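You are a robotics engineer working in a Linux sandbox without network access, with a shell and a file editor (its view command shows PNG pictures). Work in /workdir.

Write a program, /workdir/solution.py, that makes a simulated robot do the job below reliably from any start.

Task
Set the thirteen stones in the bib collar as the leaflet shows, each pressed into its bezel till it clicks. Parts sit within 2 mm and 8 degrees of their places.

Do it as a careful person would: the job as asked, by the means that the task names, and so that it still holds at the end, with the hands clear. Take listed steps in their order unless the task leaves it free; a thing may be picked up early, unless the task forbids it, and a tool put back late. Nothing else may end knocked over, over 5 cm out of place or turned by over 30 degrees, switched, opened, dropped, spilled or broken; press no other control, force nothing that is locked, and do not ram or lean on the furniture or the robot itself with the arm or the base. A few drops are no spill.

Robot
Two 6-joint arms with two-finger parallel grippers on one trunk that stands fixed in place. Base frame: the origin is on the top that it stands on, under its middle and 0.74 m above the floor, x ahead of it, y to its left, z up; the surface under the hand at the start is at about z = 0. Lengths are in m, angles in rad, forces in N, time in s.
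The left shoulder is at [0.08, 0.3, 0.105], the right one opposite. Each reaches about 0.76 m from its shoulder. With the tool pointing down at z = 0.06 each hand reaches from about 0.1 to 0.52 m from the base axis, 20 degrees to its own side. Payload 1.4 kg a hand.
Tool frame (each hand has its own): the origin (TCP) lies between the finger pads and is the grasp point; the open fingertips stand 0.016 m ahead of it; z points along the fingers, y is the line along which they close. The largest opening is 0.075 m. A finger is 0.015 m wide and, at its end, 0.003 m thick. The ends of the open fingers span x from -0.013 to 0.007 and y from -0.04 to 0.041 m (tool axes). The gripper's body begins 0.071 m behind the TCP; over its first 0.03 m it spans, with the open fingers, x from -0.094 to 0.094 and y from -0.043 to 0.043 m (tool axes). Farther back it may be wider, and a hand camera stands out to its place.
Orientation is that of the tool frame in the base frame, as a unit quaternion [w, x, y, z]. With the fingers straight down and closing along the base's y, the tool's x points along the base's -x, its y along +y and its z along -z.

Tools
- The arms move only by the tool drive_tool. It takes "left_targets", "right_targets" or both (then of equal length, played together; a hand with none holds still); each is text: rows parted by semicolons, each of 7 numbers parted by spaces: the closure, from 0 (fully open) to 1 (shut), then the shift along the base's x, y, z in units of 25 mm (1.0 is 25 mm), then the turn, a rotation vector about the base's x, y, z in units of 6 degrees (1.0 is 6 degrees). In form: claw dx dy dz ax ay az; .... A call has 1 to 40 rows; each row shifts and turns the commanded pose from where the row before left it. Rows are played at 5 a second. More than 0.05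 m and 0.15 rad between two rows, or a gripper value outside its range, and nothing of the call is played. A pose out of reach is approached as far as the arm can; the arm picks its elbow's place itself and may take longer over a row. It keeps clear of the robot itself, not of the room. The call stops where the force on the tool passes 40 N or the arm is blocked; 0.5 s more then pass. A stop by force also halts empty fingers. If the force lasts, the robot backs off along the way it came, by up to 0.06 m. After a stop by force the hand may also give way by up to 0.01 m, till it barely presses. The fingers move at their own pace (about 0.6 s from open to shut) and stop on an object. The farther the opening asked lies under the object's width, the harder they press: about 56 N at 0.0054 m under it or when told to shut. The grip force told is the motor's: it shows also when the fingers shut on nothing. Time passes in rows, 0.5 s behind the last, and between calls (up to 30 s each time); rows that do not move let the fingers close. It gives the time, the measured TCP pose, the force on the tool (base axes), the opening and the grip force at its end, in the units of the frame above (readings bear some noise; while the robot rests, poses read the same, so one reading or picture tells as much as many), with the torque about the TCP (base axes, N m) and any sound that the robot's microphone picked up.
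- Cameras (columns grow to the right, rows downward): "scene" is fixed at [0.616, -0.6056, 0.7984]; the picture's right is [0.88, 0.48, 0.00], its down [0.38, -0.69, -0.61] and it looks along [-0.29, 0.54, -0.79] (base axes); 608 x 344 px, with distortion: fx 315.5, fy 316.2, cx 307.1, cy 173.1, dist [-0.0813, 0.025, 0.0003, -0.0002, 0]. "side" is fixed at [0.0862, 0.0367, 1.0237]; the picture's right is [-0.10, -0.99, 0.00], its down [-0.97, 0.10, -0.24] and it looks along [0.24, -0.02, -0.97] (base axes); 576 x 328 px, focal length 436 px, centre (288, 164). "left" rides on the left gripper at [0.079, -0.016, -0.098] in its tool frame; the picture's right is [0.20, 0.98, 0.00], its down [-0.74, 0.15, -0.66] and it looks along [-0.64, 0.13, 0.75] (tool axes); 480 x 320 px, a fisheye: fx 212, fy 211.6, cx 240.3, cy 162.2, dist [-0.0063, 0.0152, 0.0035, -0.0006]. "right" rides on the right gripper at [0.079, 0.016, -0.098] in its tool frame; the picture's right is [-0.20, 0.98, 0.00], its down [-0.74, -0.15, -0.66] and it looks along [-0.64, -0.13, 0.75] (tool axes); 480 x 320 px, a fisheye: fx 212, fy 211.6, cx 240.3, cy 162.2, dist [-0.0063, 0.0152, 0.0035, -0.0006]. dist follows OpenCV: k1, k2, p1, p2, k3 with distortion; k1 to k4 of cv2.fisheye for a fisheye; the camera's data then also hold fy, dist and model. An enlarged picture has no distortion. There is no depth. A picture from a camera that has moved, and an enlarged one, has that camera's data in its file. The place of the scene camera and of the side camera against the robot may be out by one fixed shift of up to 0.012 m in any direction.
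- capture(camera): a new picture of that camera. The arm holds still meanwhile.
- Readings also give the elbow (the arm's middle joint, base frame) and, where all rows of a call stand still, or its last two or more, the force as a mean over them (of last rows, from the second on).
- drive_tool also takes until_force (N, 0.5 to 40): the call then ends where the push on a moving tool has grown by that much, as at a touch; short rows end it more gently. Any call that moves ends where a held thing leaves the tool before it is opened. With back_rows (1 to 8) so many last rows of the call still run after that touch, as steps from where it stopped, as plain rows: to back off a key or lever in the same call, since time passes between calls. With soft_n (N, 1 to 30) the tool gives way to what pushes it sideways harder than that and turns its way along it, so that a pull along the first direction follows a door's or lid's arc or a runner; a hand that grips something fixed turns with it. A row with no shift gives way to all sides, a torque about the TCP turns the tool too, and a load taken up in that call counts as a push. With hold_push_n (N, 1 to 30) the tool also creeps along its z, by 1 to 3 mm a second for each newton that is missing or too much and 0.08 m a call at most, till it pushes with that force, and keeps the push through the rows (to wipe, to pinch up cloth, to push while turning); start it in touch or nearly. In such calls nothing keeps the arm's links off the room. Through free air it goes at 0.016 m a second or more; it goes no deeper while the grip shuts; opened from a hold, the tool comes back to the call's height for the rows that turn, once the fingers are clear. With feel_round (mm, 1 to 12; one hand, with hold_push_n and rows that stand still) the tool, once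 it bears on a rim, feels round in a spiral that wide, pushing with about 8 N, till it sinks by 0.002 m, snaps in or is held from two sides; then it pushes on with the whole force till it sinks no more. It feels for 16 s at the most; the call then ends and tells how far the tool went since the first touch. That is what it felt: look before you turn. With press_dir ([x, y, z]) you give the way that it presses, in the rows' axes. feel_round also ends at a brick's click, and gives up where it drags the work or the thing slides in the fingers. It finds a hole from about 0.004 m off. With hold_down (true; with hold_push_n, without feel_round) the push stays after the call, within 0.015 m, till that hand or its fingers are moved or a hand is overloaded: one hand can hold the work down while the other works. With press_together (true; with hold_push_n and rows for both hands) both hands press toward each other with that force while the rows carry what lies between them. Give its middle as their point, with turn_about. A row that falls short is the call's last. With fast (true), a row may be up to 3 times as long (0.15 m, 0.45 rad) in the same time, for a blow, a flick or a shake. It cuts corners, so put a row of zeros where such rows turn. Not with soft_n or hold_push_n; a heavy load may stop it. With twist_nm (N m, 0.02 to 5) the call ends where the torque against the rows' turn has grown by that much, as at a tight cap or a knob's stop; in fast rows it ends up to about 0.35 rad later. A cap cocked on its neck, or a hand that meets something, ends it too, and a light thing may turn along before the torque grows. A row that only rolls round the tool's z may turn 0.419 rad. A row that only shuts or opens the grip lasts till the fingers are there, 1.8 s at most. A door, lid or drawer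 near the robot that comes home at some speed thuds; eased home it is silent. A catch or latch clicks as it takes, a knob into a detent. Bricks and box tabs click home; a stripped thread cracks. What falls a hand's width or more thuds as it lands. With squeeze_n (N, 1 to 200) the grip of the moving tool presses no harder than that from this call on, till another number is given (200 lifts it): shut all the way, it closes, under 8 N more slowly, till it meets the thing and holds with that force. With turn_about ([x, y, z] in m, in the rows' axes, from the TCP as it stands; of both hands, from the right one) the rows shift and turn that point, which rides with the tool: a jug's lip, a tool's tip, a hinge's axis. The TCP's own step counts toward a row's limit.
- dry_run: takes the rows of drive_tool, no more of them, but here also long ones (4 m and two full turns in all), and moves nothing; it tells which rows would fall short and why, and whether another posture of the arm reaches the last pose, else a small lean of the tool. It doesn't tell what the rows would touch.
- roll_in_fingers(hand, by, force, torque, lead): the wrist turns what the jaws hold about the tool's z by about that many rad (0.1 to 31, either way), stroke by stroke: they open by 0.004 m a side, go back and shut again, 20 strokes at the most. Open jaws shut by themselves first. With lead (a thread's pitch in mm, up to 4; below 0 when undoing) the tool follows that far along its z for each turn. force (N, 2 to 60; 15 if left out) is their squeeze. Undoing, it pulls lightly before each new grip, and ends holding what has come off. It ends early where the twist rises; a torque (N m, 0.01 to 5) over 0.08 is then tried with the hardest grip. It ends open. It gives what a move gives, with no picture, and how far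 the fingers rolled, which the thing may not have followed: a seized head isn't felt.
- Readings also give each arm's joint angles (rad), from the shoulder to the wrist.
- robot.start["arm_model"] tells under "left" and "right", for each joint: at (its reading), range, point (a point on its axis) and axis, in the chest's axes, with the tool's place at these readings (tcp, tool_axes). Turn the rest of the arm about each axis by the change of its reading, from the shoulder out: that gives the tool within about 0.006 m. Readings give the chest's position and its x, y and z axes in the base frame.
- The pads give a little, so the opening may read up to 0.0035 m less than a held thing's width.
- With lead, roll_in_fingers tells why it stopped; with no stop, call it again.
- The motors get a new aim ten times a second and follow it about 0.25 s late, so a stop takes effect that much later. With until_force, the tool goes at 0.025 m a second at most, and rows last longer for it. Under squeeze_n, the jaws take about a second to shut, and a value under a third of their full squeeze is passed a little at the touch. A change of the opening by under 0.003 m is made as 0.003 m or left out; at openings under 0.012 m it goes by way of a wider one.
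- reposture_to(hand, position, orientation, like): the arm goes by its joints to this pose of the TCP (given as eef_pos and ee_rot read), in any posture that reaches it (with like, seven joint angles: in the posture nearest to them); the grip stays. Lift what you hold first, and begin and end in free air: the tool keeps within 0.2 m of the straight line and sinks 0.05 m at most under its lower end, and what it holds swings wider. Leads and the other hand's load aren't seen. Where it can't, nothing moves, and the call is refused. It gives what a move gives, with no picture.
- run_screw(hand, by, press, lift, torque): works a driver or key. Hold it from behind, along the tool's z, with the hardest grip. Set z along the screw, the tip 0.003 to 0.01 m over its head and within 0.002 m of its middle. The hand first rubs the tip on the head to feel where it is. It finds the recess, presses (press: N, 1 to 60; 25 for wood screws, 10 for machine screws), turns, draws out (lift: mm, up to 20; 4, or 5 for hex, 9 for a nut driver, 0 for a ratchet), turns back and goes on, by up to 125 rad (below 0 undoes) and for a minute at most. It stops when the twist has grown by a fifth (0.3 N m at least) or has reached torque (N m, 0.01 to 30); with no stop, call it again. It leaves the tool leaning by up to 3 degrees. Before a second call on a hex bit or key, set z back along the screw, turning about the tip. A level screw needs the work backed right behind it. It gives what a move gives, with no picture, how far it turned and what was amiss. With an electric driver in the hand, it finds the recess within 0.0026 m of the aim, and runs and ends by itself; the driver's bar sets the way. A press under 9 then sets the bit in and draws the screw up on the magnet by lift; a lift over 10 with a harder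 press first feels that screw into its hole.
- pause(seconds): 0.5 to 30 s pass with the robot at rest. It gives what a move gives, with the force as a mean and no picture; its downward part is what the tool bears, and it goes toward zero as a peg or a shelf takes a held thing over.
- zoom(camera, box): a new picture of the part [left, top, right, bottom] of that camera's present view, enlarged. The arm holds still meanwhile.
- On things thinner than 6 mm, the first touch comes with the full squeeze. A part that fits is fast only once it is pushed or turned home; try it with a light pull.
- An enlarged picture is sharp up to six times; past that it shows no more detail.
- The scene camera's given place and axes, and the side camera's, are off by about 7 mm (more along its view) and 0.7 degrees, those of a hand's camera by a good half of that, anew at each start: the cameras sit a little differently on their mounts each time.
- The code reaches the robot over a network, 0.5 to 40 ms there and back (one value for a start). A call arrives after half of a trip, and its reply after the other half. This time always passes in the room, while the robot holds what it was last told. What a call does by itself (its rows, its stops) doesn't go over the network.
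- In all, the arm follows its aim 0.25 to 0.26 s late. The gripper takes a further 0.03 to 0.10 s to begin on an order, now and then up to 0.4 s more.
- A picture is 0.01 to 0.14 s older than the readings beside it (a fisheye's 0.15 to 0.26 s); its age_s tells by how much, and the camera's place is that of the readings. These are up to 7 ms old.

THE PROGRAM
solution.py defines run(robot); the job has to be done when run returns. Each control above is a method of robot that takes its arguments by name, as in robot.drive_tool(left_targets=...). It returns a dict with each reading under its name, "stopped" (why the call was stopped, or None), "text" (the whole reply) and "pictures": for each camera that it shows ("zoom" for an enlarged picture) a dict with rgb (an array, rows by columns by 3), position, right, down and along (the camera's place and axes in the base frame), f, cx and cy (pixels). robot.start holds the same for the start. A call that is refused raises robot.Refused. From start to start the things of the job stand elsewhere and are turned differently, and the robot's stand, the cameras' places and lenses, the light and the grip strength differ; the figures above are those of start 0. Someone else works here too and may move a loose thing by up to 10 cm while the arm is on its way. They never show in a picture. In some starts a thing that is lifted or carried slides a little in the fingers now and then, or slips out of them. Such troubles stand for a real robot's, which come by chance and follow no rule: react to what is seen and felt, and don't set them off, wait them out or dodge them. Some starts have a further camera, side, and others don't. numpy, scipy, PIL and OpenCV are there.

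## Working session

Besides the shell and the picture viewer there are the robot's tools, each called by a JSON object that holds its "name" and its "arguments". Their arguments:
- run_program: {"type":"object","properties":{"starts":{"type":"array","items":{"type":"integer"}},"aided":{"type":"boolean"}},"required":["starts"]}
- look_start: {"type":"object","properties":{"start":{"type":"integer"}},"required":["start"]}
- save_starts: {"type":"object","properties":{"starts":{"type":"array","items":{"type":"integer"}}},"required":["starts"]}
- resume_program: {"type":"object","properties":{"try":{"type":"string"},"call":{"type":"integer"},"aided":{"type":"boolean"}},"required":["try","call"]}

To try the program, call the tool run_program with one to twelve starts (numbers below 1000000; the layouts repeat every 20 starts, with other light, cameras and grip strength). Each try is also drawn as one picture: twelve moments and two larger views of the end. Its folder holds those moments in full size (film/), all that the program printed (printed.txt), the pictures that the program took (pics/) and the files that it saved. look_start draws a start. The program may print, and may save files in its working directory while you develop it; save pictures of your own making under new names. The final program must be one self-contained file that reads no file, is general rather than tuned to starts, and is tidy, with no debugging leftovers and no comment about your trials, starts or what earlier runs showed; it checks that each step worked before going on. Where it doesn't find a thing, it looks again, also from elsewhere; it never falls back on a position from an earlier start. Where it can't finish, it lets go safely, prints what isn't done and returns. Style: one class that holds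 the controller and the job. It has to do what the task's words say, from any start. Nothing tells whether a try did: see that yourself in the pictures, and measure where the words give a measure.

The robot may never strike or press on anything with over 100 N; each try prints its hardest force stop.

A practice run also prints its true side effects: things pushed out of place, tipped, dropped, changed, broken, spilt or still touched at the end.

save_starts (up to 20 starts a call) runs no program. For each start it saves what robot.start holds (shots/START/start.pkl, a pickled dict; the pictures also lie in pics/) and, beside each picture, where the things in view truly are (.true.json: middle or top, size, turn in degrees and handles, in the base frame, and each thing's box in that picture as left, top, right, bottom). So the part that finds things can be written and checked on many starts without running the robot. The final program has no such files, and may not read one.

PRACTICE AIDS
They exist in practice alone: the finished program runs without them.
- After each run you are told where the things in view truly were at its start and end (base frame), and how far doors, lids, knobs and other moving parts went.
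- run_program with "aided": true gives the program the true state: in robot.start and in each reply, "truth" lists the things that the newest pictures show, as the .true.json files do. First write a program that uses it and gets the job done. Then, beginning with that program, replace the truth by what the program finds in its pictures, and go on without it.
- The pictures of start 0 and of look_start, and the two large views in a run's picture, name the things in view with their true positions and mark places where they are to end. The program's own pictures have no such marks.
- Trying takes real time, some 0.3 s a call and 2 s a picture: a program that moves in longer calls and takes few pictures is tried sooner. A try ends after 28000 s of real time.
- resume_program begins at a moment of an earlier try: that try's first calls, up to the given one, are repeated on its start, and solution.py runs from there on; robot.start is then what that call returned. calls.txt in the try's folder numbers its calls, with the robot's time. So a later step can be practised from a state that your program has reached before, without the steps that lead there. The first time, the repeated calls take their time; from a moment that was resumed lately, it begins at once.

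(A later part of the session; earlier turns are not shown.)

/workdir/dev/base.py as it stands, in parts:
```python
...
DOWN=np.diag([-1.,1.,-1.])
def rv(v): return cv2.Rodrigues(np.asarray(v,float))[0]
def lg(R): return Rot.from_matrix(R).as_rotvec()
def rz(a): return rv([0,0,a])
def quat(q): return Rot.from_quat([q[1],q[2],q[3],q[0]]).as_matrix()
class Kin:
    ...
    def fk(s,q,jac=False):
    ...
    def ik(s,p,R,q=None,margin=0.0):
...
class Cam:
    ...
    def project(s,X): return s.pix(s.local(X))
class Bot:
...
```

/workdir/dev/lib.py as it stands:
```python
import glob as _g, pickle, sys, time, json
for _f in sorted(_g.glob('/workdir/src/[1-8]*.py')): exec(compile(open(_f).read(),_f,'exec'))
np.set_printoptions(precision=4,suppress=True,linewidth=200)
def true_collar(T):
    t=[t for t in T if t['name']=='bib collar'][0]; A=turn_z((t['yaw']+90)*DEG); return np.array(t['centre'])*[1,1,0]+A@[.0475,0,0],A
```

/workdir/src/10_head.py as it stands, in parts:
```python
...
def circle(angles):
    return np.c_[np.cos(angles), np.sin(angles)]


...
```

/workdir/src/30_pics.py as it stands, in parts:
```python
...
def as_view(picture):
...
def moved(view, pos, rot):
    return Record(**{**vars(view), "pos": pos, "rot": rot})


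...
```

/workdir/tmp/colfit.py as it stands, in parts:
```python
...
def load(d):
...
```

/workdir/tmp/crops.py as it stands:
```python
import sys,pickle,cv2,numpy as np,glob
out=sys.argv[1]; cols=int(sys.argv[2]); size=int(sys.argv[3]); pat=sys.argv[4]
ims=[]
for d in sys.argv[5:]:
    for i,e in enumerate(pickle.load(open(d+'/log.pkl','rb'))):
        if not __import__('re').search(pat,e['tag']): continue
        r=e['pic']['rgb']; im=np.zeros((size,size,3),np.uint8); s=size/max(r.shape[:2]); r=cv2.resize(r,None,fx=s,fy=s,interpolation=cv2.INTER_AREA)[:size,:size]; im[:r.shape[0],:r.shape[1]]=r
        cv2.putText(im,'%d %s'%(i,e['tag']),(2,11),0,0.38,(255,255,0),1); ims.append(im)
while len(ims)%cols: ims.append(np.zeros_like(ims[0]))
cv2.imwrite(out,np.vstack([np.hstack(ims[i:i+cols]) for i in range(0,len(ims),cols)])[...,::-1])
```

View /workdir/tmp/m.png

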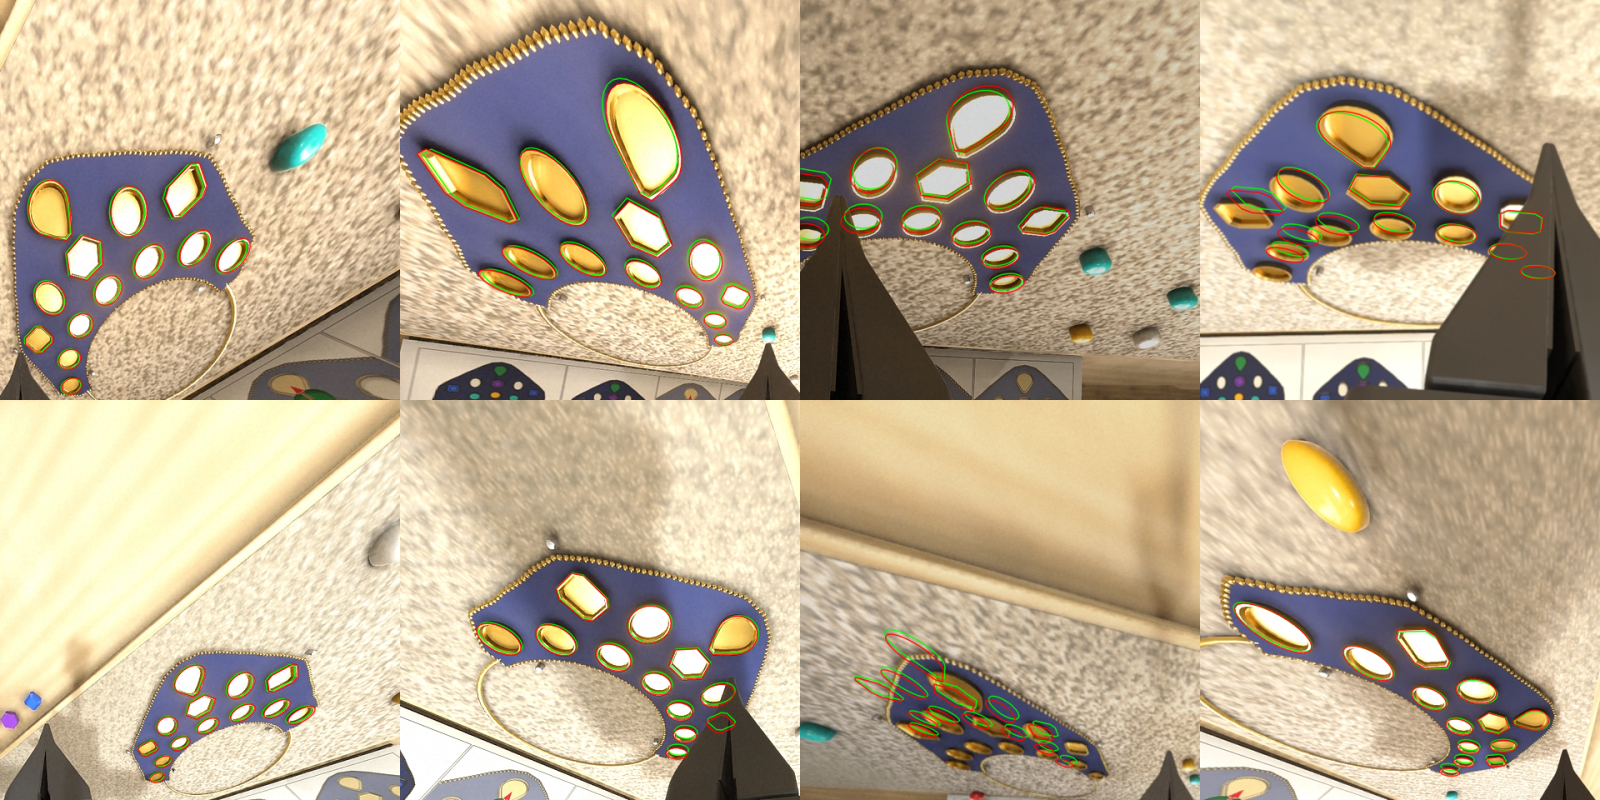

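```bash
cd /workdir && cat > tmp/arm3.py <<'EOF'
exec(open('/workdir/dev/base.py').read())
from scipy.optimize import least_squares
import sys
D=pickle.load(open('tmp/armdata.pkl','rb'))
MODE=sys.argv[1]
G=[]
for s in sorted({d['s'] for d in D}):
    st=pickle.load(open(f'shots/{s}/start.pkl','rb'))
    for h in('right','left'):
        K=Kin(st,h); E=[d for d in D if d['s']==s and d['h']==h]
        for d in E: d['p']=np.array(d['read'][h+'_eef_pos']); d['Rt']=quat(d['read'][h+'_ee_rot'])
        mp=np.mean([(d['pos']-d['p'])@d['Rt'] for d in E],0); mR=Rot.from_matrix([d['Rt'].T@d['R'] for d in E]).mean().as_matrix()
        if 'n' in MODE: mp=np.array([.079,.016 if h=='right' else -.016,-.098])
        for d in E:
            if 'c' in MODE: d['Rt']=d['R']@mR.T; d['p']=d['pos']-d['Rt']@mp
            d['q'],ok=K.ik(d['p'],d['Rt'],np.array(d['read'][h+'_joint angles'])[K.idx])
            p,R,J,P=K.fk(d['q'],True); d['J']=J; d['P']=P
            # gravity moments of unit masses at elbow, wrist, gripper
            W=J[3:].T; pts=[P[2],P[3],p-R[:,2]*.1]; first=[2,3,6]
            d['g']=np.array([[np.cross(x-P[j],[0,0,-1])@W[j] if j<f else 0 for j in range(6)] for x,f in zip(pts,first)])
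        G.append((s,h,K,E,mp,mR))
def res(x,c,K,E,mp,mR,pr=True):
    o=[]
    for d in E:
        g=d['g']; fl=np.zeros(6); fl[1]=c[0]*g[0,1]+c[1]*g[1,1]+c[2]*g[2,1]; fl[2]=c[3]*g[1,2]+c[4]*g[2,2]; fl[3:]=c[5:8]*g[2,3:]
        p,R=K.fk(d['q']+x[:6]+fl)
        cp=p+R@(mp+x[6:9]); cR=R@rv(x[9:12])@mR
        tp=d['o']+rz(x[15])@(d['tpos']-d['o'])+x[12:15]; tR=rz(x[15])@d['tR']
        pt=d['o']+[-.1,0,.02]
        o.append(np.r_[(cp+cR@tR.T@(pt-tp)-pt)*1000,np.degrees(lg(cR@tR.T))])
    o=np.array(o)
    return np.r_[(o/[.7,.7,.7,.25,.25,.25]).ravel(),x[:6]/.03,x[6:9]/.003,x[9:12]/.007,x[12:15]/.0005,x[15]/.005] if pr else o
X=[np.zeros(16) for g in G]; c=np.zeros(8)
for it in range(3):
    Js=[];rs=[]
    for k,g in enumerate(G):
        r=least_squares(lambda x:res(x,c,*g[2:]),X[k],x_scale=.01,loss='soft_l1'); X[k]=r.x
        r0=res(r.x,c,*g[2:]); Jc=np.array([(res(r.x,c+1e-4*e,*g[2:])-r0)/1e-4 for e in np.eye(8)]).T; Jx=np.array([(res(r.x+1e-5*e,c,*g[2:])-r0)/1e-5 for e in np.eye(16)]).T
        w=(1+r0**2)**-.25; Jc*=w[:,None]; Jx*=w[:,None]; Pj=np.eye(len(r0))-Jx@np.linalg.pinv(Jx); Js.append(Pj@Jc); rs.append(Pj@(r0*w))
    if 'g' not in MODE or it==2: break
    A=np.vstack(Js); c=c-np.linalg.solve(A.T@A+np.eye(8)/.2**2,A.T@np.concatenate(rs)+c/.2**2); print('c',c,np.sqrt(np.diag(np.linalg.inv(A.T@A+np.eye(8)/.2**2))))
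O=[]
for x,g in zip(X,G):
    o=res(x,c,*g[2:],False); O.append(o)
    print(g[0],g[1],len(o),'dq',np.degrees(x[:6]).round(1),'mount',(x[6:9]*1000).round(1),np.degrees(x[9:12]).round(1),'rms',o.std(0).round(2))
    if 'v' in MODE and g[0]==6:
        for d,e in zip(g[3],o): print('   ',e.round(1),d['q'].round(2),d['read'][g[1]+'_force'])
print(np.median(np.abs(np.vstack(O)),0)*1.48)
EOF
python tmp/arm3.py e; python tmp/arm3.py cn; python tmp/arm3.py cngv
```

```text
5 right 19 dq [-0.2 -0.3  0.9 -2.6 -0.2  2.1] mount [-4.9  2.9  4.6] [-0.1 -0.4 -0. ] rms [0.61 0.67 1.1  0.14 0.13 0.2 ]
5 left 15 dq [ 0.1  0.6  0.1  2.5  1.2 -6.3] mount [0.4 1.6 0.8] [-0.2  0.6  0. ] rms [1.46 1.17 0.95 0.22 0.21 0.1 ]
6 right 19 dq [-1.   0.1  0.9  1.7 -1.3  0.2] mount [ 0.2  3.  -8.9] [-0.1  0.1 -0.1] rms [0.77 1.16 0.76 0.2  0.13 0.19]
6 left 15 dq [ 1.  -0.1  1.6  1.6  2.4 -0.1] mount [-4.7 -0.   8.8] [-0.2 -0.2  0. ] rms [0.7  0.77 0.84 0.25 0.22 0.19]
10 right 18 dq [ 0.4 -0.6  1.8 -6.   0.1  2.1] mount [-6.5 -2.   5. ] [0.2 0.1 0.1] rms [0.92 0.63 1.56 0.29 0.3  0.21]
10 left 15 dq [-0.3  0.2  0.7  3.9  0.4 -0.8] mount [ 3.4 -2.1 -4.9] [ 0.2 -0.2  0.1] rms [1.83 1.33 1.27 0.3  0.27 0.14]
17 right 19 dq [-0.2 -0.   0.6  3.4  0.2 -0. ] mount [ 8.9 -0.1 -4.6] [-0.2  0.4  0. ] rms [0.98 0.63 0.58 0.31 0.13 0.15]
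17 left 13 dq [-0.6  1.1  0.1  3.7  2.2 -1.4] mount [-2.1 -4.9 -1. ] [ 0.  -0.2  0.2] rms [1.16 1.51 0.9  0.2  0.15 0.15]
[0.8401 0.6986 0.8851 0.2481 0.2255 0.1761]
5 right 19 dq [-0.2 -0.3  1.  -2.7 -0.3  2.1] mount [-4.9  3.3  4.3] [-0.  -0.4 -0. ] rms [0.61 0.63 1.05 0.15 0.1  0.2 ]
5 left 15 dq [ 0.1  0.6  0.1  2.6  1.2 -6.2] mount [1.2 1.1 0.7] [-0.2  0.6  0. ] rms [1.43 1.12 0.94 0.21 0.22 0.11]
6 right 19 dq [-1.   0.1  1.1  1.6 -1.3  0.2] mount [ 0.5  3.3 -9.3] [-0.1  0.1 -0.1] rms [0.79 1.12 0.69 0.22 0.13 0.17]
6 left 15 dq [ 1.  -0.   1.7  1.6  2.4 -0.1] mount [-4.1 -0.8  8.3] [-0.2 -0.2  0. ] rms [0.71 0.69 0.9  0.26 0.23 0.17]
10 right 18 dq [ 0.4 -0.5  1.9 -6.1  0.1  2. ] mount [-6.4 -1.7  4.2] [0.2 0.1 0.1] rms [0.96 0.58 1.61 0.29 0.33 0.21]
10 left 15 dq [-0.3  0.3  0.7  3.7  0.3 -0.8] mount [ 4.  -3.2 -5.7] [ 0.2 -0.1  0.1] rms [1.77 1.29 1.19 0.28 0.28 0.14]
17 right 19 dq [-0.1 -0.   0.7  3.3  0.2 -0. ] mount [ 9.   0.4 -4.7] [-0.2  0.4 -0. ] rms [0.99 0.65 0.56 0.3  0.13 0.15]
17 left 13 dq [-0.6  1.1  0.1  3.5  2.2 -1.4] mount [-1.7 -5.6 -1.5] [ 0.  -0.2  0.2] rms [1.17 1.51 0.89 0.19 0.15 0.14]
[0.9039 0.7526 0.9131 0.2653 0.2293 0.1593]
c [-0.0024 -0.001   0.006   0.0542  0.0054  0.0621  0.0359 -0.0014] [0.0411 0.0497 0.0324 0.0632 0.0477 0.0379 0.0269 0.1973]
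c [-0.0017 -0.0009  0.0065  0.05    0.0102  0.0847  0.0501 -0.0017] [0.041  0.0495 0.0321 0.0621 0.0473 0.0378 0.0267 0.1973]
5 right 19 dq [-0.3 -0.5 -0.3 -2.3 -0.3  2.1] mount [-4.5  3.5  6.5] [-0.  -0.3 -0. ] rms [0.68 0.51 1.06 0.18 0.1  0.19]
5 left 15 dq [ 0.1  0.4 -1.   2.8  1.2 -6.2] mount [1.6 1.  1.8] [-0.2  0.7  0. ] rms [1.43 1.04 0.93 0.19 0.2  0.11]
6 right 19 dq [-1.  -0.1 -0.2  2.  -1.3  0.3] mount [ 0.8  3.3 -7.7] [-0.1  0.2 -0.1] rms [0.77 1.09 0.67 0.21 0.14 0.17]
    [-0.5  0.3 -1.  -0.2  0.3  0. ] [ 0.4  -0.01  2.09  0.7   1.55 -0.05] [3.2, 1.4, 0.7]
    [-0.9  0.4 -0.3  0.1 -0.   0.1] [ 0.64 -0.11  2.12  1.14  1.55  1.17] [3.0, 0.5, 1.1]
    [ 0.4 -1.8 -0.7 -0.1  0.2 -0.1] [ 0.5   0.64  1.09  1.37  1.53 -0.83] [-5.6, -2.9, -3.2]
    [ 0.7 -1.5 -0.6 -0.1  0.1 -0.1] [ 0.49  0.66  1.09  1.37  1.53 -0.85] [3.7, 2.6, 2.2]
    [ 0.9 -1.6 -0.  -0.   0.  -0.1] [ 0.5   0.67  1.08  1.38  1.53 -0.84] [6.9, 3.8, 1.4]
    [-0.4  0.  -0.2 -0.1  0.   0.2] [ 0.49  0.68  1.07  1.38  1.53 -0.85] [5.7, 2.5, 0.7]
    [ 0.1 -0.3 -0.2  0.   0.4 -0.1] [ 0.58 -0.18  2.14  0.75  1.72  0.32] [2.5, 0.5, 1.3]
    [-0.6 -0.1 -0.5  0.   0.2  0. ] [0.62 0.1  1.95 1.15 1.43 1.18] [-3.0, -2.4, -1.3]
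    [-0.4  1.6  0.2  0.2  0.1  0. ] [0.85 0.47 1.42 0.96 1.66 0.33] [-2.6, -3.1, -2.8]
    [ 0.1 -0.2 -0.3  0.1  0.1 -0.1] [ 0.6   0.49  1.38  1.15  1.53 -0.38] [-1.7, -1.0, 0.6]
    [-0.2  0.   1.   0.4 -0.   0. ] [ 1.09  0.39  1.5   1.23  1.55 -0.7 ] [0.4, 1.7, 0.8]
    [ 1.9 -0.2  0.5  0.2 -0.2 -0.3] [0.79 0.19 1.77 0.99 1.77 0.78] [1.5, 3.2, 1.3]
    [-0.1 -0.8 -0.7 -0.2  0.2 -0.1] [0.46 0.78 1.09 1.43 1.24 1.12] [-6.0, -1.8, -1.1]
    [ 0.1  1.6  1.   0.3 -0.   0. ] [0.91 0.44 1.46 1.1  1.59 0.19] [2.9, 3.3, 0.9]
    [-1.3  2.6  0.3  0.4  0.2  0.5] [ 0.94  0.43  1.52  1.01  1.52 -0.29] [0.8, 1.5, 0.5]
    [ 0.2 -0.8 -0.1  0.2  0.2 -0.1] [ 0.75  0.47  1.37  1.2   1.39 -1.09] [-4.0, -3.3, -1.6]
    [-1.2  0.7  0.3  0.3  0.3  0.1] [ 0.83  0.54  1.3   1.15  1.35 -0.99] [-1.9, -3.2, -0.9]
    [-0.5  0.5  1.5  0.4  0.2  0. ] [ 1.15  0.31  1.63  1.13  1.51 -0.67] [1.7, 4.1, 0.6]
    [ 1.  -0.4  1.1  0.5  0.2 -0.4] [ 1.08 -0.1   2.11  0.77  1.59  0.05] [0.2, 2.5, 1.3]
6 left 15 dq [ 1.  -0.1  0.4  2.   2.4 -0. ] mount [-3.9 -0.8  9.7] [-0.2 -0.1  0. ] rms [0.59 0.64 0.92 0.26 0.22 0.17]
    [-1.1  0.6 -1.7  0.2  0.2 -0.1] [0.66 0.31 1.67 1.21 1.52 0.64] [-2.1, 1.8, 0.6]
    [-0.8 -0.6  1.5 -0.6  0.2 -0.1] [ 1.29  0.24  1.78  1.03  1.53 -0.3 ] [0.1, -0.3, -0.5]
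    [ 0.1 -0.4 -0.7 -0.2  0.2 -0.3] [0.88 0.71 1.04 1.37 1.57 0.46] [-6.2, 7.8, -2.9]
    [ 0.8  0.1 -0.1 -0.   0.1  0.1] [ 0.71  0.62  1.24  1.17  1.55 -0.2 ] [2.7, -2.8, -0.5]
    [ 0.  -0.1  1.2 -0.2 -0.2 -0.2] [ 1.21  0.24  1.78  1.12  1.53 -1.3 ] [1.2, -3.7, -0.4]
    [ 0.4  1.4 -0.4  0.2  0.3 -0. ] [ 0.88  0.71  1.1   1.36  1.6  -0.94] [-3.5, 3.9, -1.8]
    [-1.   0.  -0.2 -0.1  0.3  0. ] [ 0.91  0.36  1.55  0.95  1.27 -0.78] [2.5, -2.9, 1.1]
    [-0.9 -0.1  1.1 -0.1  0.2 -0.3] [ 1.15  0.51  1.41  1.29  1.87 -1.28] [0.3, -0.1, 2.0]
    [ 0.4  1.1  0.2 -0.3  0.4  0.3] [ 0.95  0.52  1.34  1.32  1.6  -0.86] [1.6, -3.3, -0.6]
    [-0.1 -0.4  0.9 -0.4 -0.1  0. ] [ 1.17  0.48  1.37  1.26  1.52 -0.76] [1.9, -4.1, 0.4]
    [ 0.1  0.2  0.3 -0.4 -0.1  0.2] [0.96 0.59 1.28 1.05 1.82 0.87] [-2.3, 4.0, -0.4]
    [ 0.6 -0.3 -0.6 -0.3 -0.1  0.1] [0.87 0.62 1.14 1.31 1.73 1.18] [-3.2, 4.6, -1.4]
    [ 0.3  1.2 -0.7  0.4  0.7  0.2] [ 0.79  0.16  1.85  0.66  1.54 -0.05] [1.1, -3.7, -0.2]
    [-0.4  0.6 -0.9  0.1  0.4  0.1] [0.62 0.79 1.05 1.4  1.29 1.19] [-3.6, 1.3, 0.0]
    [-0.6 -0.7  1.4 -0.6  0.1  0. ] [1.22 0.21 1.78 0.92 1.93 0.98] [0.4, -3.0, 0.1]
10 right 18 dq [ 0.4 -0.6  0.6 -5.7  0.1  2. ] mount [-6.  -1.8  6. ] [0.2 0.1 0.1] rms [0.97 0.54 1.62 0.27 0.29 0.21]
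10 left 15 dq [-0.3  0.1 -0.4  4.   0.2 -0.8] mount [ 4.4 -3.3 -4.3] [ 0.1 -0.   0.1] rms [1.62 1.27 1.22 0.28 0.26 0.14]
17 right 19 dq [-0.1 -0.2 -0.4  3.6  0.1 -0. ] mount [ 9.3  0.4 -3.6] [-0.1  0.5 -0. ] rms [0.79 0.64 0.58 0.33 0.11 0.15]
17 left 13 dq [-0.5  0.7 -0.5  3.6  2.2 -1.3] mount [-1.4 -5.6 -0.3] [-0.  -0.1  0.2] rms [1.07 1.16 0.77 0.14 0.09 0.14]
[0.8336 0.7113 0.9336 0.2492 0.1795 0.1648]
```

```bash
cd /workdir && cat > tmp/arm4.py <<'EOF'
import sys
src=open('tmp/arm3.py').read(); exec(src[:src.index('def res(')])
def res(x,K,E,mp,mR,pr=True):
    o=[]
    for d in E:
        q=d['q']+x[:6]+x[18:24]*(d['q']-[0,.4,1.5,1.1,1.57,0])
        if 'b' in MODE:
            tau=d['J'].T@np.r_[d['read'][h+'_force'],0,0,0]; q=q+x[24:30]*np.tanh(tau/.3)
        p,R=K.fk(q)
        B=rv([x[16],x[17],0]); p=K.pt[0]+B@(p-K.pt[0]); R=B@R
        cp=p+R@(mp+x[6:9]); cR=R@rv(x[9:12])@mR
        tp=d['o']+rz(x[15])@(d['tpos']-d['o'])+x[12:15]; tR=rz(x[15])@d['tR']
        pt=d['o']+[-.1,0,.02]
        o.append(np.r_[(cp+cR@tR.T@(pt-tp)-pt)*1000,np.degrees(lg(cR@tR.T))])
    o=np.array(o)
    return np.r_[(o/[.6,.6,.5,.15,.15,.15]).ravel(),x[:6]/.03,x[6:9]/.004,x[9:12]/.007,x[12:15]/(.005 if 'p' in MODE else .0005),x[15]/.005,x[16:18]/(.01 if 't' in MODE else 1e-5),x[18:24]/(.02 if 's' in MODE else 1e-5),x[24:30]/.004] if pr else o
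O=[]
np.set_printoptions(precision=2)
for g in G:
    h=g[1]
    x=least_squares(lambda x:res(x,*g[2:]),np.zeros(30),x_scale=.01,loss='soft_l1').x
    o=res(x,*g[2:],False); O.append(o)
    print(g[0],g[1],'dq',np.degrees(x[:6]).round(1),'mount',(x[6:9]*1000).round(1),'shift',x[12:15]*1000,'tilt',np.degrees(x[16:18]),'scale',x[18:24]*100 if 's' in MODE else '',np.degrees(x[24:]) if 'b' in MODE else '')
print(MODE,np.median(np.abs(np.vstack(O)),0)*1.48)
EOF
for m in cnp cnpt cnps cnpb; do python tmp/arm4.py $m; done
```

```text
5 right dq [-0.2 -0.1  0.4 -2.5 -0.2  2.1] mount [-5.   3.5  4.8] shift [10.24  1.72  0.85] tilt [-0. -0.] scale  
5 left dq [ 0.  -0.  -0.   3.3  1.1 -6.2] mount [ 1.4  0.9 -0.5] shift [-13.02   6.35   5.41] tilt [-0.  0.] scale  
6 right dq [-0.4 -0.1  1.1  1.7 -1.3  0.2] mount [ 0.6  3.4 -9.6] shift [-10.31   2.74   1.47] tilt [-0. -0.] scale  
6 left dq [ 0.9 -0.8  1.7  2.3  2.4 -0.1] mount [-4.5 -0.9  7.3] shift [-15.53   3.59   6.29] tilt [ 0. -0.] scale  
10 right dq [ 0.1 -0.3  1.2 -5.7  0.1  2. ] mount [-6.6 -1.9  4.8] shift [20.01 -0.73  1.27] tilt [-0. -0.] scale  
10 left dq [-0.   0.   1.2  3.5  0.2 -0.8] mount [ 4.3 -3.6 -5.5] shift [-19.28  -0.09  -0.88] tilt [ 0. -0.] scale  
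17 right dq [ 0.2 -0.2  0.6  3.6  0.1 -0. ] mount [ 8.9  0.9 -5.2] shift [-16.01   1.99   1.89] tilt [-0. -0.] scale  
17 left dq [-0.3 -0.3  1.1  4.   2.2 -1.4] mount [-1.9 -5.9 -2.6] shift [-15.34   6.54   7.  ] tilt [ 0. -0.] scale  
cnp [0.78 0.7  0.79 0.27 0.17 0.16]
5 right dq [-0.4  0.6  0.4 -2.6 -0.8  2. ] mount [-5.   3.3  3.6] shift [10.26  1.93  0.85] tilt [-0.14 -0.84] scale  
5 left dq [ 0.  -0.1  0.   3.3  1.2 -6.2] mount [ 1.4  0.8 -0.5] shift [-12.89   6.61   5.53] tilt [0.03 0.12] scale  
6 right dq [-0.5  0.6  0.5  2.2 -1.7  0.1] mount [ 0.3  3.  -9.8] shift [-10.05   3.22   3.47] tilt [-0.09 -0.84] scale  
6 left dq [ 0.9  0.2  1.3  2.1  1.7 -0.2] mount [-4.  -0.8  7.9] shift [-15.66   1.31   2.84] tilt [ 0.27 -0.87] scale  
10 right dq [-0.1  0.6  1.1 -6.1 -0.9  2.1] mount [-6.9 -2.3  6.4] shift [20.97  1.52 -2.29] tilt [-0.74 -1.23] scale  
10 left dq [-0.2  0.9  1.2  3.4 -0.1 -0.9] mount [ 4.3 -3.2 -6.4] shift [-18.93   0.16  -0.42] tilt [-0.31 -0.84] scale  
17 right dq [ 0.1  1.2  0.3  3.7 -0.1 -0.1] mount [ 9.   0.5 -6.1] shift [-16.06   1.9    3.85] tilt [ 0.33 -1.32] scale  
17 left dq [-0.2  0.2  0.5  4.3  1.6 -1.2] mount [-1.6 -5.7 -1.1] shift [-16.69   4.35   5.7 ] tilt [ 0.23 -0.64] scale  
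cnpt [0.84 0.66 0.39 0.12 0.14 0.16]
5 right dq [ 0.1  0.1  0.1 -2.3 -0.2  2. ] mount [-5.4  3.6  3.6] shift [11.21  2.26  2.32] tilt [-0. -0.] scale [-0.79  0.34 -0.12 -0.33  0.35 -0.05] 
5 left dq [ 0.5 -0.   0.1  3.3  1.2 -6.3] mount [1.3 0.8 0.7] shift [-12.42   7.14   4.12] tilt [ 0. -0.] scale [-1.07 -0.54 -0.93 -1.5  -1.83 -0.05] 
6 right dq [-0.3 -0.1  1.7  1.1 -1.3  0.2] mount [ 0.2  3.2 -9.4] shift [-10.15   2.76  -1.56] tilt [-0. -0.] scale [-0.3  -1.23 -1.21 -1.33 -0.46 -0.  ] 
6 left dq [ 1.3  0.   1.5  1.8  2.5 -0.1] mount [-4.7 -1.   6.9] shift [-13.88   1.59   2.86] tilt [ 0. -0.] scale [-0.75 -1.31 -0.44 -0.16 -0.14 -0.09] 
10 right dq [-0.  -0.   1.2 -5.9  0.2  1.9] mount [-6.7 -2.2  5.4] shift [21.57 -0.73 -0.58] tilt [-0. -0.] scale [ 0.14 -1.52 -0.76 -1.19  1.17  0.05] 
10 left dq [ 0.  -0.5 -0.1  5.1  0.3 -0.8] mount [ 4.4 -3.4 -4.8] shift [-20.08   0.3    6.5 ] tilt [ 0. -0.] scale [ 0.01  1.18  0.2  -1.42  0.69 -0.19] 
17 right dq [ 0.4 -0.3 -0.2  4.6  0.2  0.1] mount [ 8.7  0.9 -6.2] shift [-15.81   1.93   7.11] tilt [-0. -0.] scale [-0.64  0.02 -0.23 -1.33  0.83  0.18] 
17 left dq [ 0.2  0.5 -0.4  4.8  2.2 -1.3] mount [-1.8 -5.8 -0.2] shift [-13.96   4.26   5.37] tilt [ 0. -0.] scale [-0.92 -0.68 -0.69 -2.41 -0.36 -0.03] 
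cnps [0.59 0.57 0.75 0.2  0.14 0.13]
5 right dq [-0.2  0.1  0.1 -2.4 -0.2  2.1] mount [-4.8  3.6  4.5] shift [10.7   2.17  1.09] tilt [-0. -0.] scale  [ 0.05 -0.05 -0.   -0.01  0.15 -0.05]
5 left dq [-0.  -0.3  0.   3.6  1.2 -6.3] mount [ 0.9  0.8 -1.7] shift [-13.15   7.55   8.51] tilt [0. 0.] scale  [ 0.12  0.1  -0.04  0.01 -0.3   0.08]
6 right dq [-0.4 -0.1  1.1  1.6 -1.3  0.2] mount [  0.6   3.5 -10.5] shift [-10.38   2.79   1.82] tilt [-0. -0.] scale  [ 0.16 -0.01 -0.04  0.    0.06 -0.13]
6 left dq [ 1.  -0.6  1.2  2.7  2.4 -0. ] mount [-4.4 -0.7  8. ] shift [-15.47   2.65   6.29] tilt [ 0. -0.] scale  [ 0.02  0.03 -0.06 -0.03  0.12  0.06]
10 right dq [ 0.1 -0.3  1.2 -5.7  0.1  1.9] mount [-6.9 -2.1  3.8] shift [20.33 -1.12  2.16] tilt [-0. -0.] scale  [ 0.09  0.16 -0.07  0.06  0.12 -0.17]
10 left dq [-0.1  0.1  1.1  3.4  0.2 -0.9] mount [ 4.5 -3.7 -4.9] shift [-18.61  -0.14  -1.83] tilt [ 0. -0.] scale  [-0.    0.08 -0.11  0.12  0.3   0.08]
17 right dq [ 0.2 -0.1  0.7  3.5  0.1 -0.1] mount [ 9.1  1.1 -6.5] shift [-16.     1.62   2.62] tilt [-0. -0.] scale  [ 0.15 -0.06 -0.    0.01 -0.07  0.05]
17 left dq [-0.3 -0.2  0.8  4.2  2.2 -1.3] mount [-2.1 -5.9 -3.7] shift [-15.38   6.06   8.28] tilt [ 0. -0.] scale  [ 0.09 -0.05  0.03 -0.04 -0.37  0.06]
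cnpb [0.71 0.59 0.75 0.23 0.19 0.13]
```

```bash
cd /workdir
python tmp/crops.py tmp/m.png 6 260 'fingers' runs/008_start10 runs/008_start17 runs/008_start6
```

```text
(no output)
```

View /workdir/tmp/m.png

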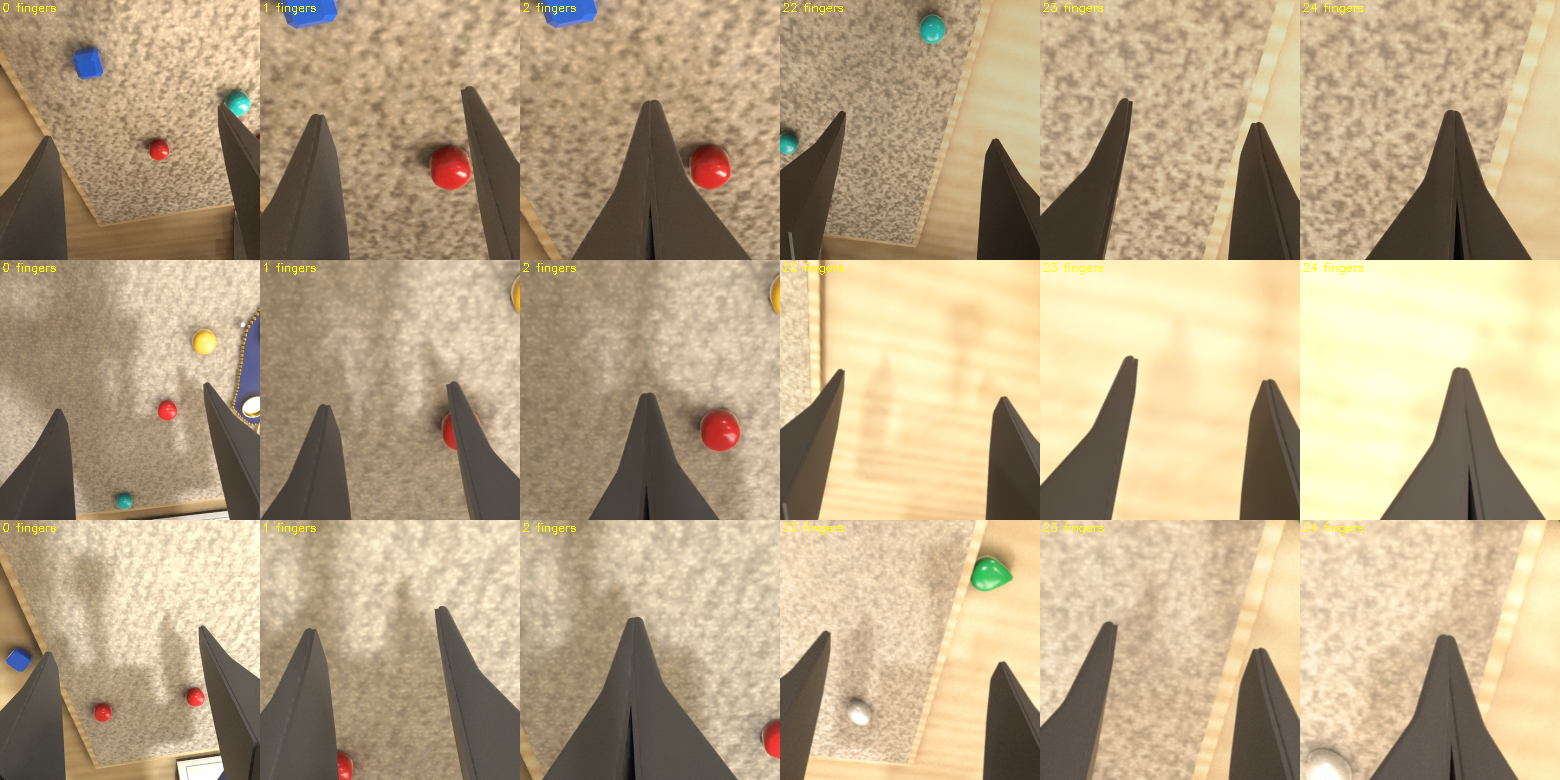

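```bash
cd /workdir && cat > tmp/f1.py <<'EOF'
exec(open('/workdir/dev/lib.py').read())
exec(open('/workdir/dev/base.py').read())
L=pickle.load(open(f'runs/008_start17/log.pkl','rb'))
ims=[]
for i in(22,23,24):
    e=L[i]; h=e['h']; v=as_view(e['pic']); p=np.array(e['read'][h+'_eef_pos']); R=quat(e['read'][h+'_ee_rot']); w=e['read'][h+'_width']
    v=moved(v,(v.pos-p)@R,R.T@v.rot); im=(255*(v.rgb/255)**.6).astype(np.uint8).copy(); print(w,v.focal)
    for sg in(-1,1):
        for x,y,z in[(6,0,16),(6,3,16),(-5,0,16),(-5,3,16),(7,0,-7),(7,6,-7),(-26,0,-7),(-26,6,-7),(10,22,-44)]:
            u=project(v,np.array([x*MM,sg*(w/2+y*MM),z*MM])); cv2.circle(im,tuple(int(a) for a in u),2,(255,0,0) if x>0 else (0,0,255),-1)
    ims.append(im)
cv2.imwrite('tmp/m.png',np.hstack(ims)[...,::-1])
EOF
python tmp/f1.py; python tmp/crops.py tmp/m2.png 2 576 'body' runs/008_start6
```

```text
0.0751 [523.9 523.9]
0.03 [1052.6 1052.6]
0.0 [1052.6 1052.6]
```

View /workdir/tmp/m.png

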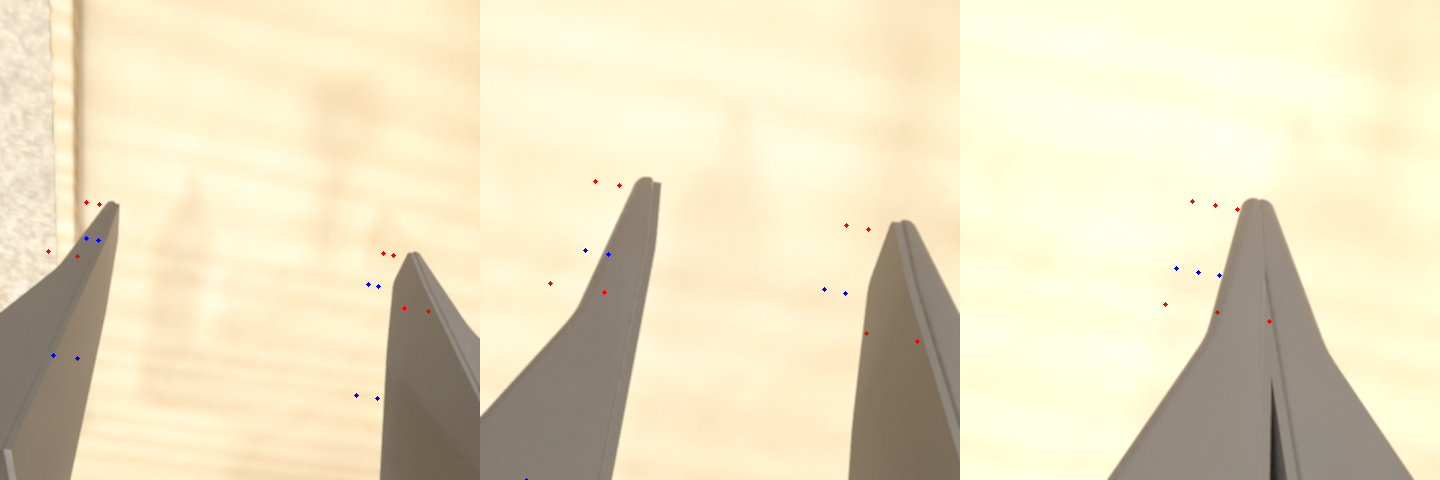

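```bash
cd /workdir && cat > dev/e8.py <<'EOF'
def run(robot):
    b=Bot(robot); rng=np.random.default_rng(1); L=[]
    def both(ways,tag,c=1,still=1,step=.045):
        rows={h:b.rows(h,[(*w,c) for w in ways[h]],step).split(';') for h in ways}
        n=max(len(r) for r in rows.values())+still
        b.last=robot.drive_tool(**{h+'_targets':';'.join(r+['%g 0 0 0 0 0 0'%c]*(n-len(r))) for h,r in rows.items()})
        L.append(dict(cmd=dict(b.cmd),read={k:v for k,v in b.last.items() if k not in('pictures','truth','text')},still=still,tag=tag))
        if b.last['stopped'] or 'out of reach' in b.last['text']: print(len(L),b.last['stopped'],b.last['text'][-300:])
    for h in b.K: b.cmd[h]=(np.array([.3,.3 if h=='left' else -.3,.12]),DOWN)
    for h in b.K: b.last=robot.reposture_to(hand=h,position=list(b.cmd[h][0]),orientation=[0,0,1,0])
    S=[t['centre'] for t in robot.start['truth'] if 'stone' in t['name']]
    for k in range(4):
        t={}
        for h,sg in(('left',1),('right',-1)):
            while 1:
                r=rng.uniform(.25,.40); az=-sg*rng.uniform(-.3,.35); p=np.array([.06+r*np.cos(az),sg*.3+r*np.sin(az),.06])
                R=rz(az+rng.uniform(-1.3,1.3))@DOWN
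                if b.K[h].ik(p,R,None,.15)[1] and np.linalg.norm((np.array(S)-p)[:,:2],axis=1).min()>.05: break
            t[h]=(p,R)
        both({h:[(b.cmd[h][0]*[1,1,0]+[0,0,.07],b.cmd[h][1]),t[h]] for h in t},'go')
        for i in range(8):
            d=rng.normal(size=3)*.005; r=rv(rng.normal(size=3)*.02); n=[2,5][i%2]; prev=dict(b.cmd)
            both({h:[(prev[h][0]+(t[h][0]+d-prev[h][0])*f,rv(lg(r@t[h][1]@prev[h][1].T)*f)@prev[h][1]) for f in np.arange(1,n+1)/n] for h in t},'slow%d'%n)
        for i in range(4):
            d=rng.normal(size=3)*.005
            def dith(h):
                q=b.K[h].ik(t[h][0]+d,t[h][1])[0]; band=np.radians([.4,.8,.7,.45,.45,.45])
                return [b.K[h].fk(q+band*f) for f in([2,-1.5,1.2,-.8,.5,0] if i%2 else [2.5,-1,0])]
            both({h:dith(h) for h in t},'dith%d'%(i%2))
        for d in([0,0,-.035],[0,0,-.05],[0,0,-.07],[.008,0,-.07],[0,.008,-.07],[-.008,0,-.07],[0,-.008,-.07],[0,0,-.085],[0,0,-.06],[0,0,-.04]):
            both({h:[(t[h][0]+d,t[h][1])] for h in t},'press',step=.006,still=3)
    pickle.dump((L,robot.start['arm_model']),open('dyn.pkl','wb'))
EOF
cat dev/base.py dev/e8.py > solution.py
```

```text
(no output)
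```

{"name": "run_program", "arguments": {"starts": [1,9], "aided": true}}

```text
start 1: the program ran to its end; ended at 156 s after 94 calls; force stops 0; side effects: collar board is still touched; picture: runs/012_start1/film.png
truly, at the start (base frame, m): teal round stone middle [0.454, 0.178, 0.018], turned 83.0 degrees; teal round stone middle [0.445, 0.14, 0.018], turned 40.0 degrees; teal round stone middle [0.384, -0.238, 0.018], turned 33.0 degrees; teal round stone middle [0.275, 0.252, 0.018], turned -89.0 degrees; red round stone middle [0.442, -0.329, 0.018], turned 125.0 degrees; red round stone middle [0.449, -0.146, 0.018], turned -74.0 degrees; yellow round stone middle [0.478, 0.209, 0.018], turned -74.0 degrees; purple hexagon stone middle [0.181, -0.019, 0.006], turned -40.0 degrees; green drop stone middle [0.254, 0.15, 0.018], turned 148.0 degrees; white oval stone middle [0.33, 0.297, 0.018], turned 35.0 degrees; white oval stone middle [0.223, 0.245, 0.018], turned 17.0 degrees; blue square stone middle [0.383, -0.346, 0.018], turned 29.0 degrees; blue square stone middle [0.243, -0.151, 0.018], turned -14.0 degrees; beige project board middle [0.365, -0.02, 0.009], turned -90.0 degrees; bib collar middle [0.378, -0.02, 0.015], turned -90.0 degrees; leaflet middle [0.633, -0.012, 0.133], turned -91.0 degrees
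truly, at the end (base frame, m): teal round stone middle [0.454, 0.178, 0.018], turned 83.0 degrees; teal round stone middle [0.445, 0.14, 0.018], turned 40.0 degrees; teal round stone middle [0.384, -0.238, 0.018], turned 33.0 degrees; teal round stone middle [0.275, 0.252, 0.018], turned -89.0 degrees; red round stone middle [0.442, -0.329, 0.018], turned 125.0 degrees; red round stone middle [0.449, -0.146, 0.018], turned -74.0 degrees; yellow round stone middle [0.478, 0.209, 0.018], turned -74.0 degrees; purple hexagon stone middle [0.181, -0.019, 0.006], turned -40.0 degrees; green drop stone middle [0.254, 0.15, 0.018], turned 148.0 degrees; white oval stone middle [0.33, 0.297, 0.018], turned 35.0 degrees; white oval stone middle [0.223, 0.245, 0.018], turned 17.0 degrees; blue square stone middle [0.383, -0.346, 0.018], turned 29.0 degrees; blue square stone middle [0.243, -0.151, 0.018], turned -14.0 degrees; bib collar middle [0.379, -0.02, 0.015], turned -90.0 degrees; beige project board middle [0.365, -0.02, 0.009], turned -90.0 degrees; leaflet middle [0.633, -0.012, 0.133], turned -91.0 degrees

start 9: the program ran to its end; ended at 156 s after 94 calls; force stops 0; side effects: collar board is still touched; picture: runs/012_start9/film.png
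truly, at the start (base frame, m): teal round stone middle [0.488, -0.179, 0.018], turned -158.0 degrees; teal round stone middle [0.468, 0.121, 0.018], turned 37.0 degrees; teal round stone middle [0.329, -0.193, 0.018], turned -75.0 degrees; teal round stone middle [0.248, 0.171, 0.018], turned -128.0 degrees; red round stone middle [0.441, -0.257, 0.018], turned 130.0 degrees; red round stone middle [0.434, -0.156, 0.018], turned 38.0 degrees; yellow round stone middle [0.399, 0.119, 0.018], turned 106.0 degrees; purple hexagon stone middle [0.198, -0.154, 0.006], turned -118.0 degrees; green drop stone middle [0.268, 0.271, 0.018], turned 88.0 degrees; white oval stone middle [0.418, 0.244, 0.018], turned -146.0 degrees; white oval stone middle [0.22, 0.216, 0.018], turned 121.0 degrees; blue square stone middle [0.448, -0.31, 0.018], turned 85.0 degrees; blue square stone middle [0.264, -0.284, 0.018], turned 171.0 degrees; beige project board middle [0.365, -0.02, 0.009], turned -90.0 degrees; bib collar middle [0.378, -0.02, 0.015], turned -90.0 degrees; leaflet middle [0.632, -0.023, 0.133], turned -92.0 degrees
truly, at the end (base frame, m): teal round stone middle [0.488, -0.179, 0.018], turned -158.0 degrees; teal round stone middle [0.468, 0.121, 0.018], turned 37.0 degrees; teal round stone middle [0.329, -0.193, 0.018], turned -75.0 degrees; teal round stone middle [0.248, 0.171, 0.018], turned -128.0 degrees; red round stone middle [0.441, -0.257, 0.018], turned 130.0 degrees; red round stone middle [0.434, -0.156, 0.018], turned 38.0 degrees; yellow round stone middle [0.399, 0.119, 0.018], turned 106.0 degrees; purple hexagon stone middle [0.198, -0.154, 0.006], turned -118.0 degrees; green drop stone middle [0.268, 0.271, 0.018], turned 88.0 degrees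; white oval stone middle [0.346, 0.212, 0.018], turned -147.0 degrees; white oval stone middle [0.22, 0.216, 0.018], turned 121.0 degrees; blue square stone middle [0.448, -0.31, 0.018], turned 85.0 degrees; blue square stone middle [0.264, -0.284, 0.018], turned 171.0 degrees; beige project board middle [0.365, -0.02, 0.009], turned -90.0 degrees; bib collar middle [0.379, -0.02, 0.015], turned -90.0 degrees; leaflet middle [0.632, -0.023, 0.133], turned -92.0 degrees
```

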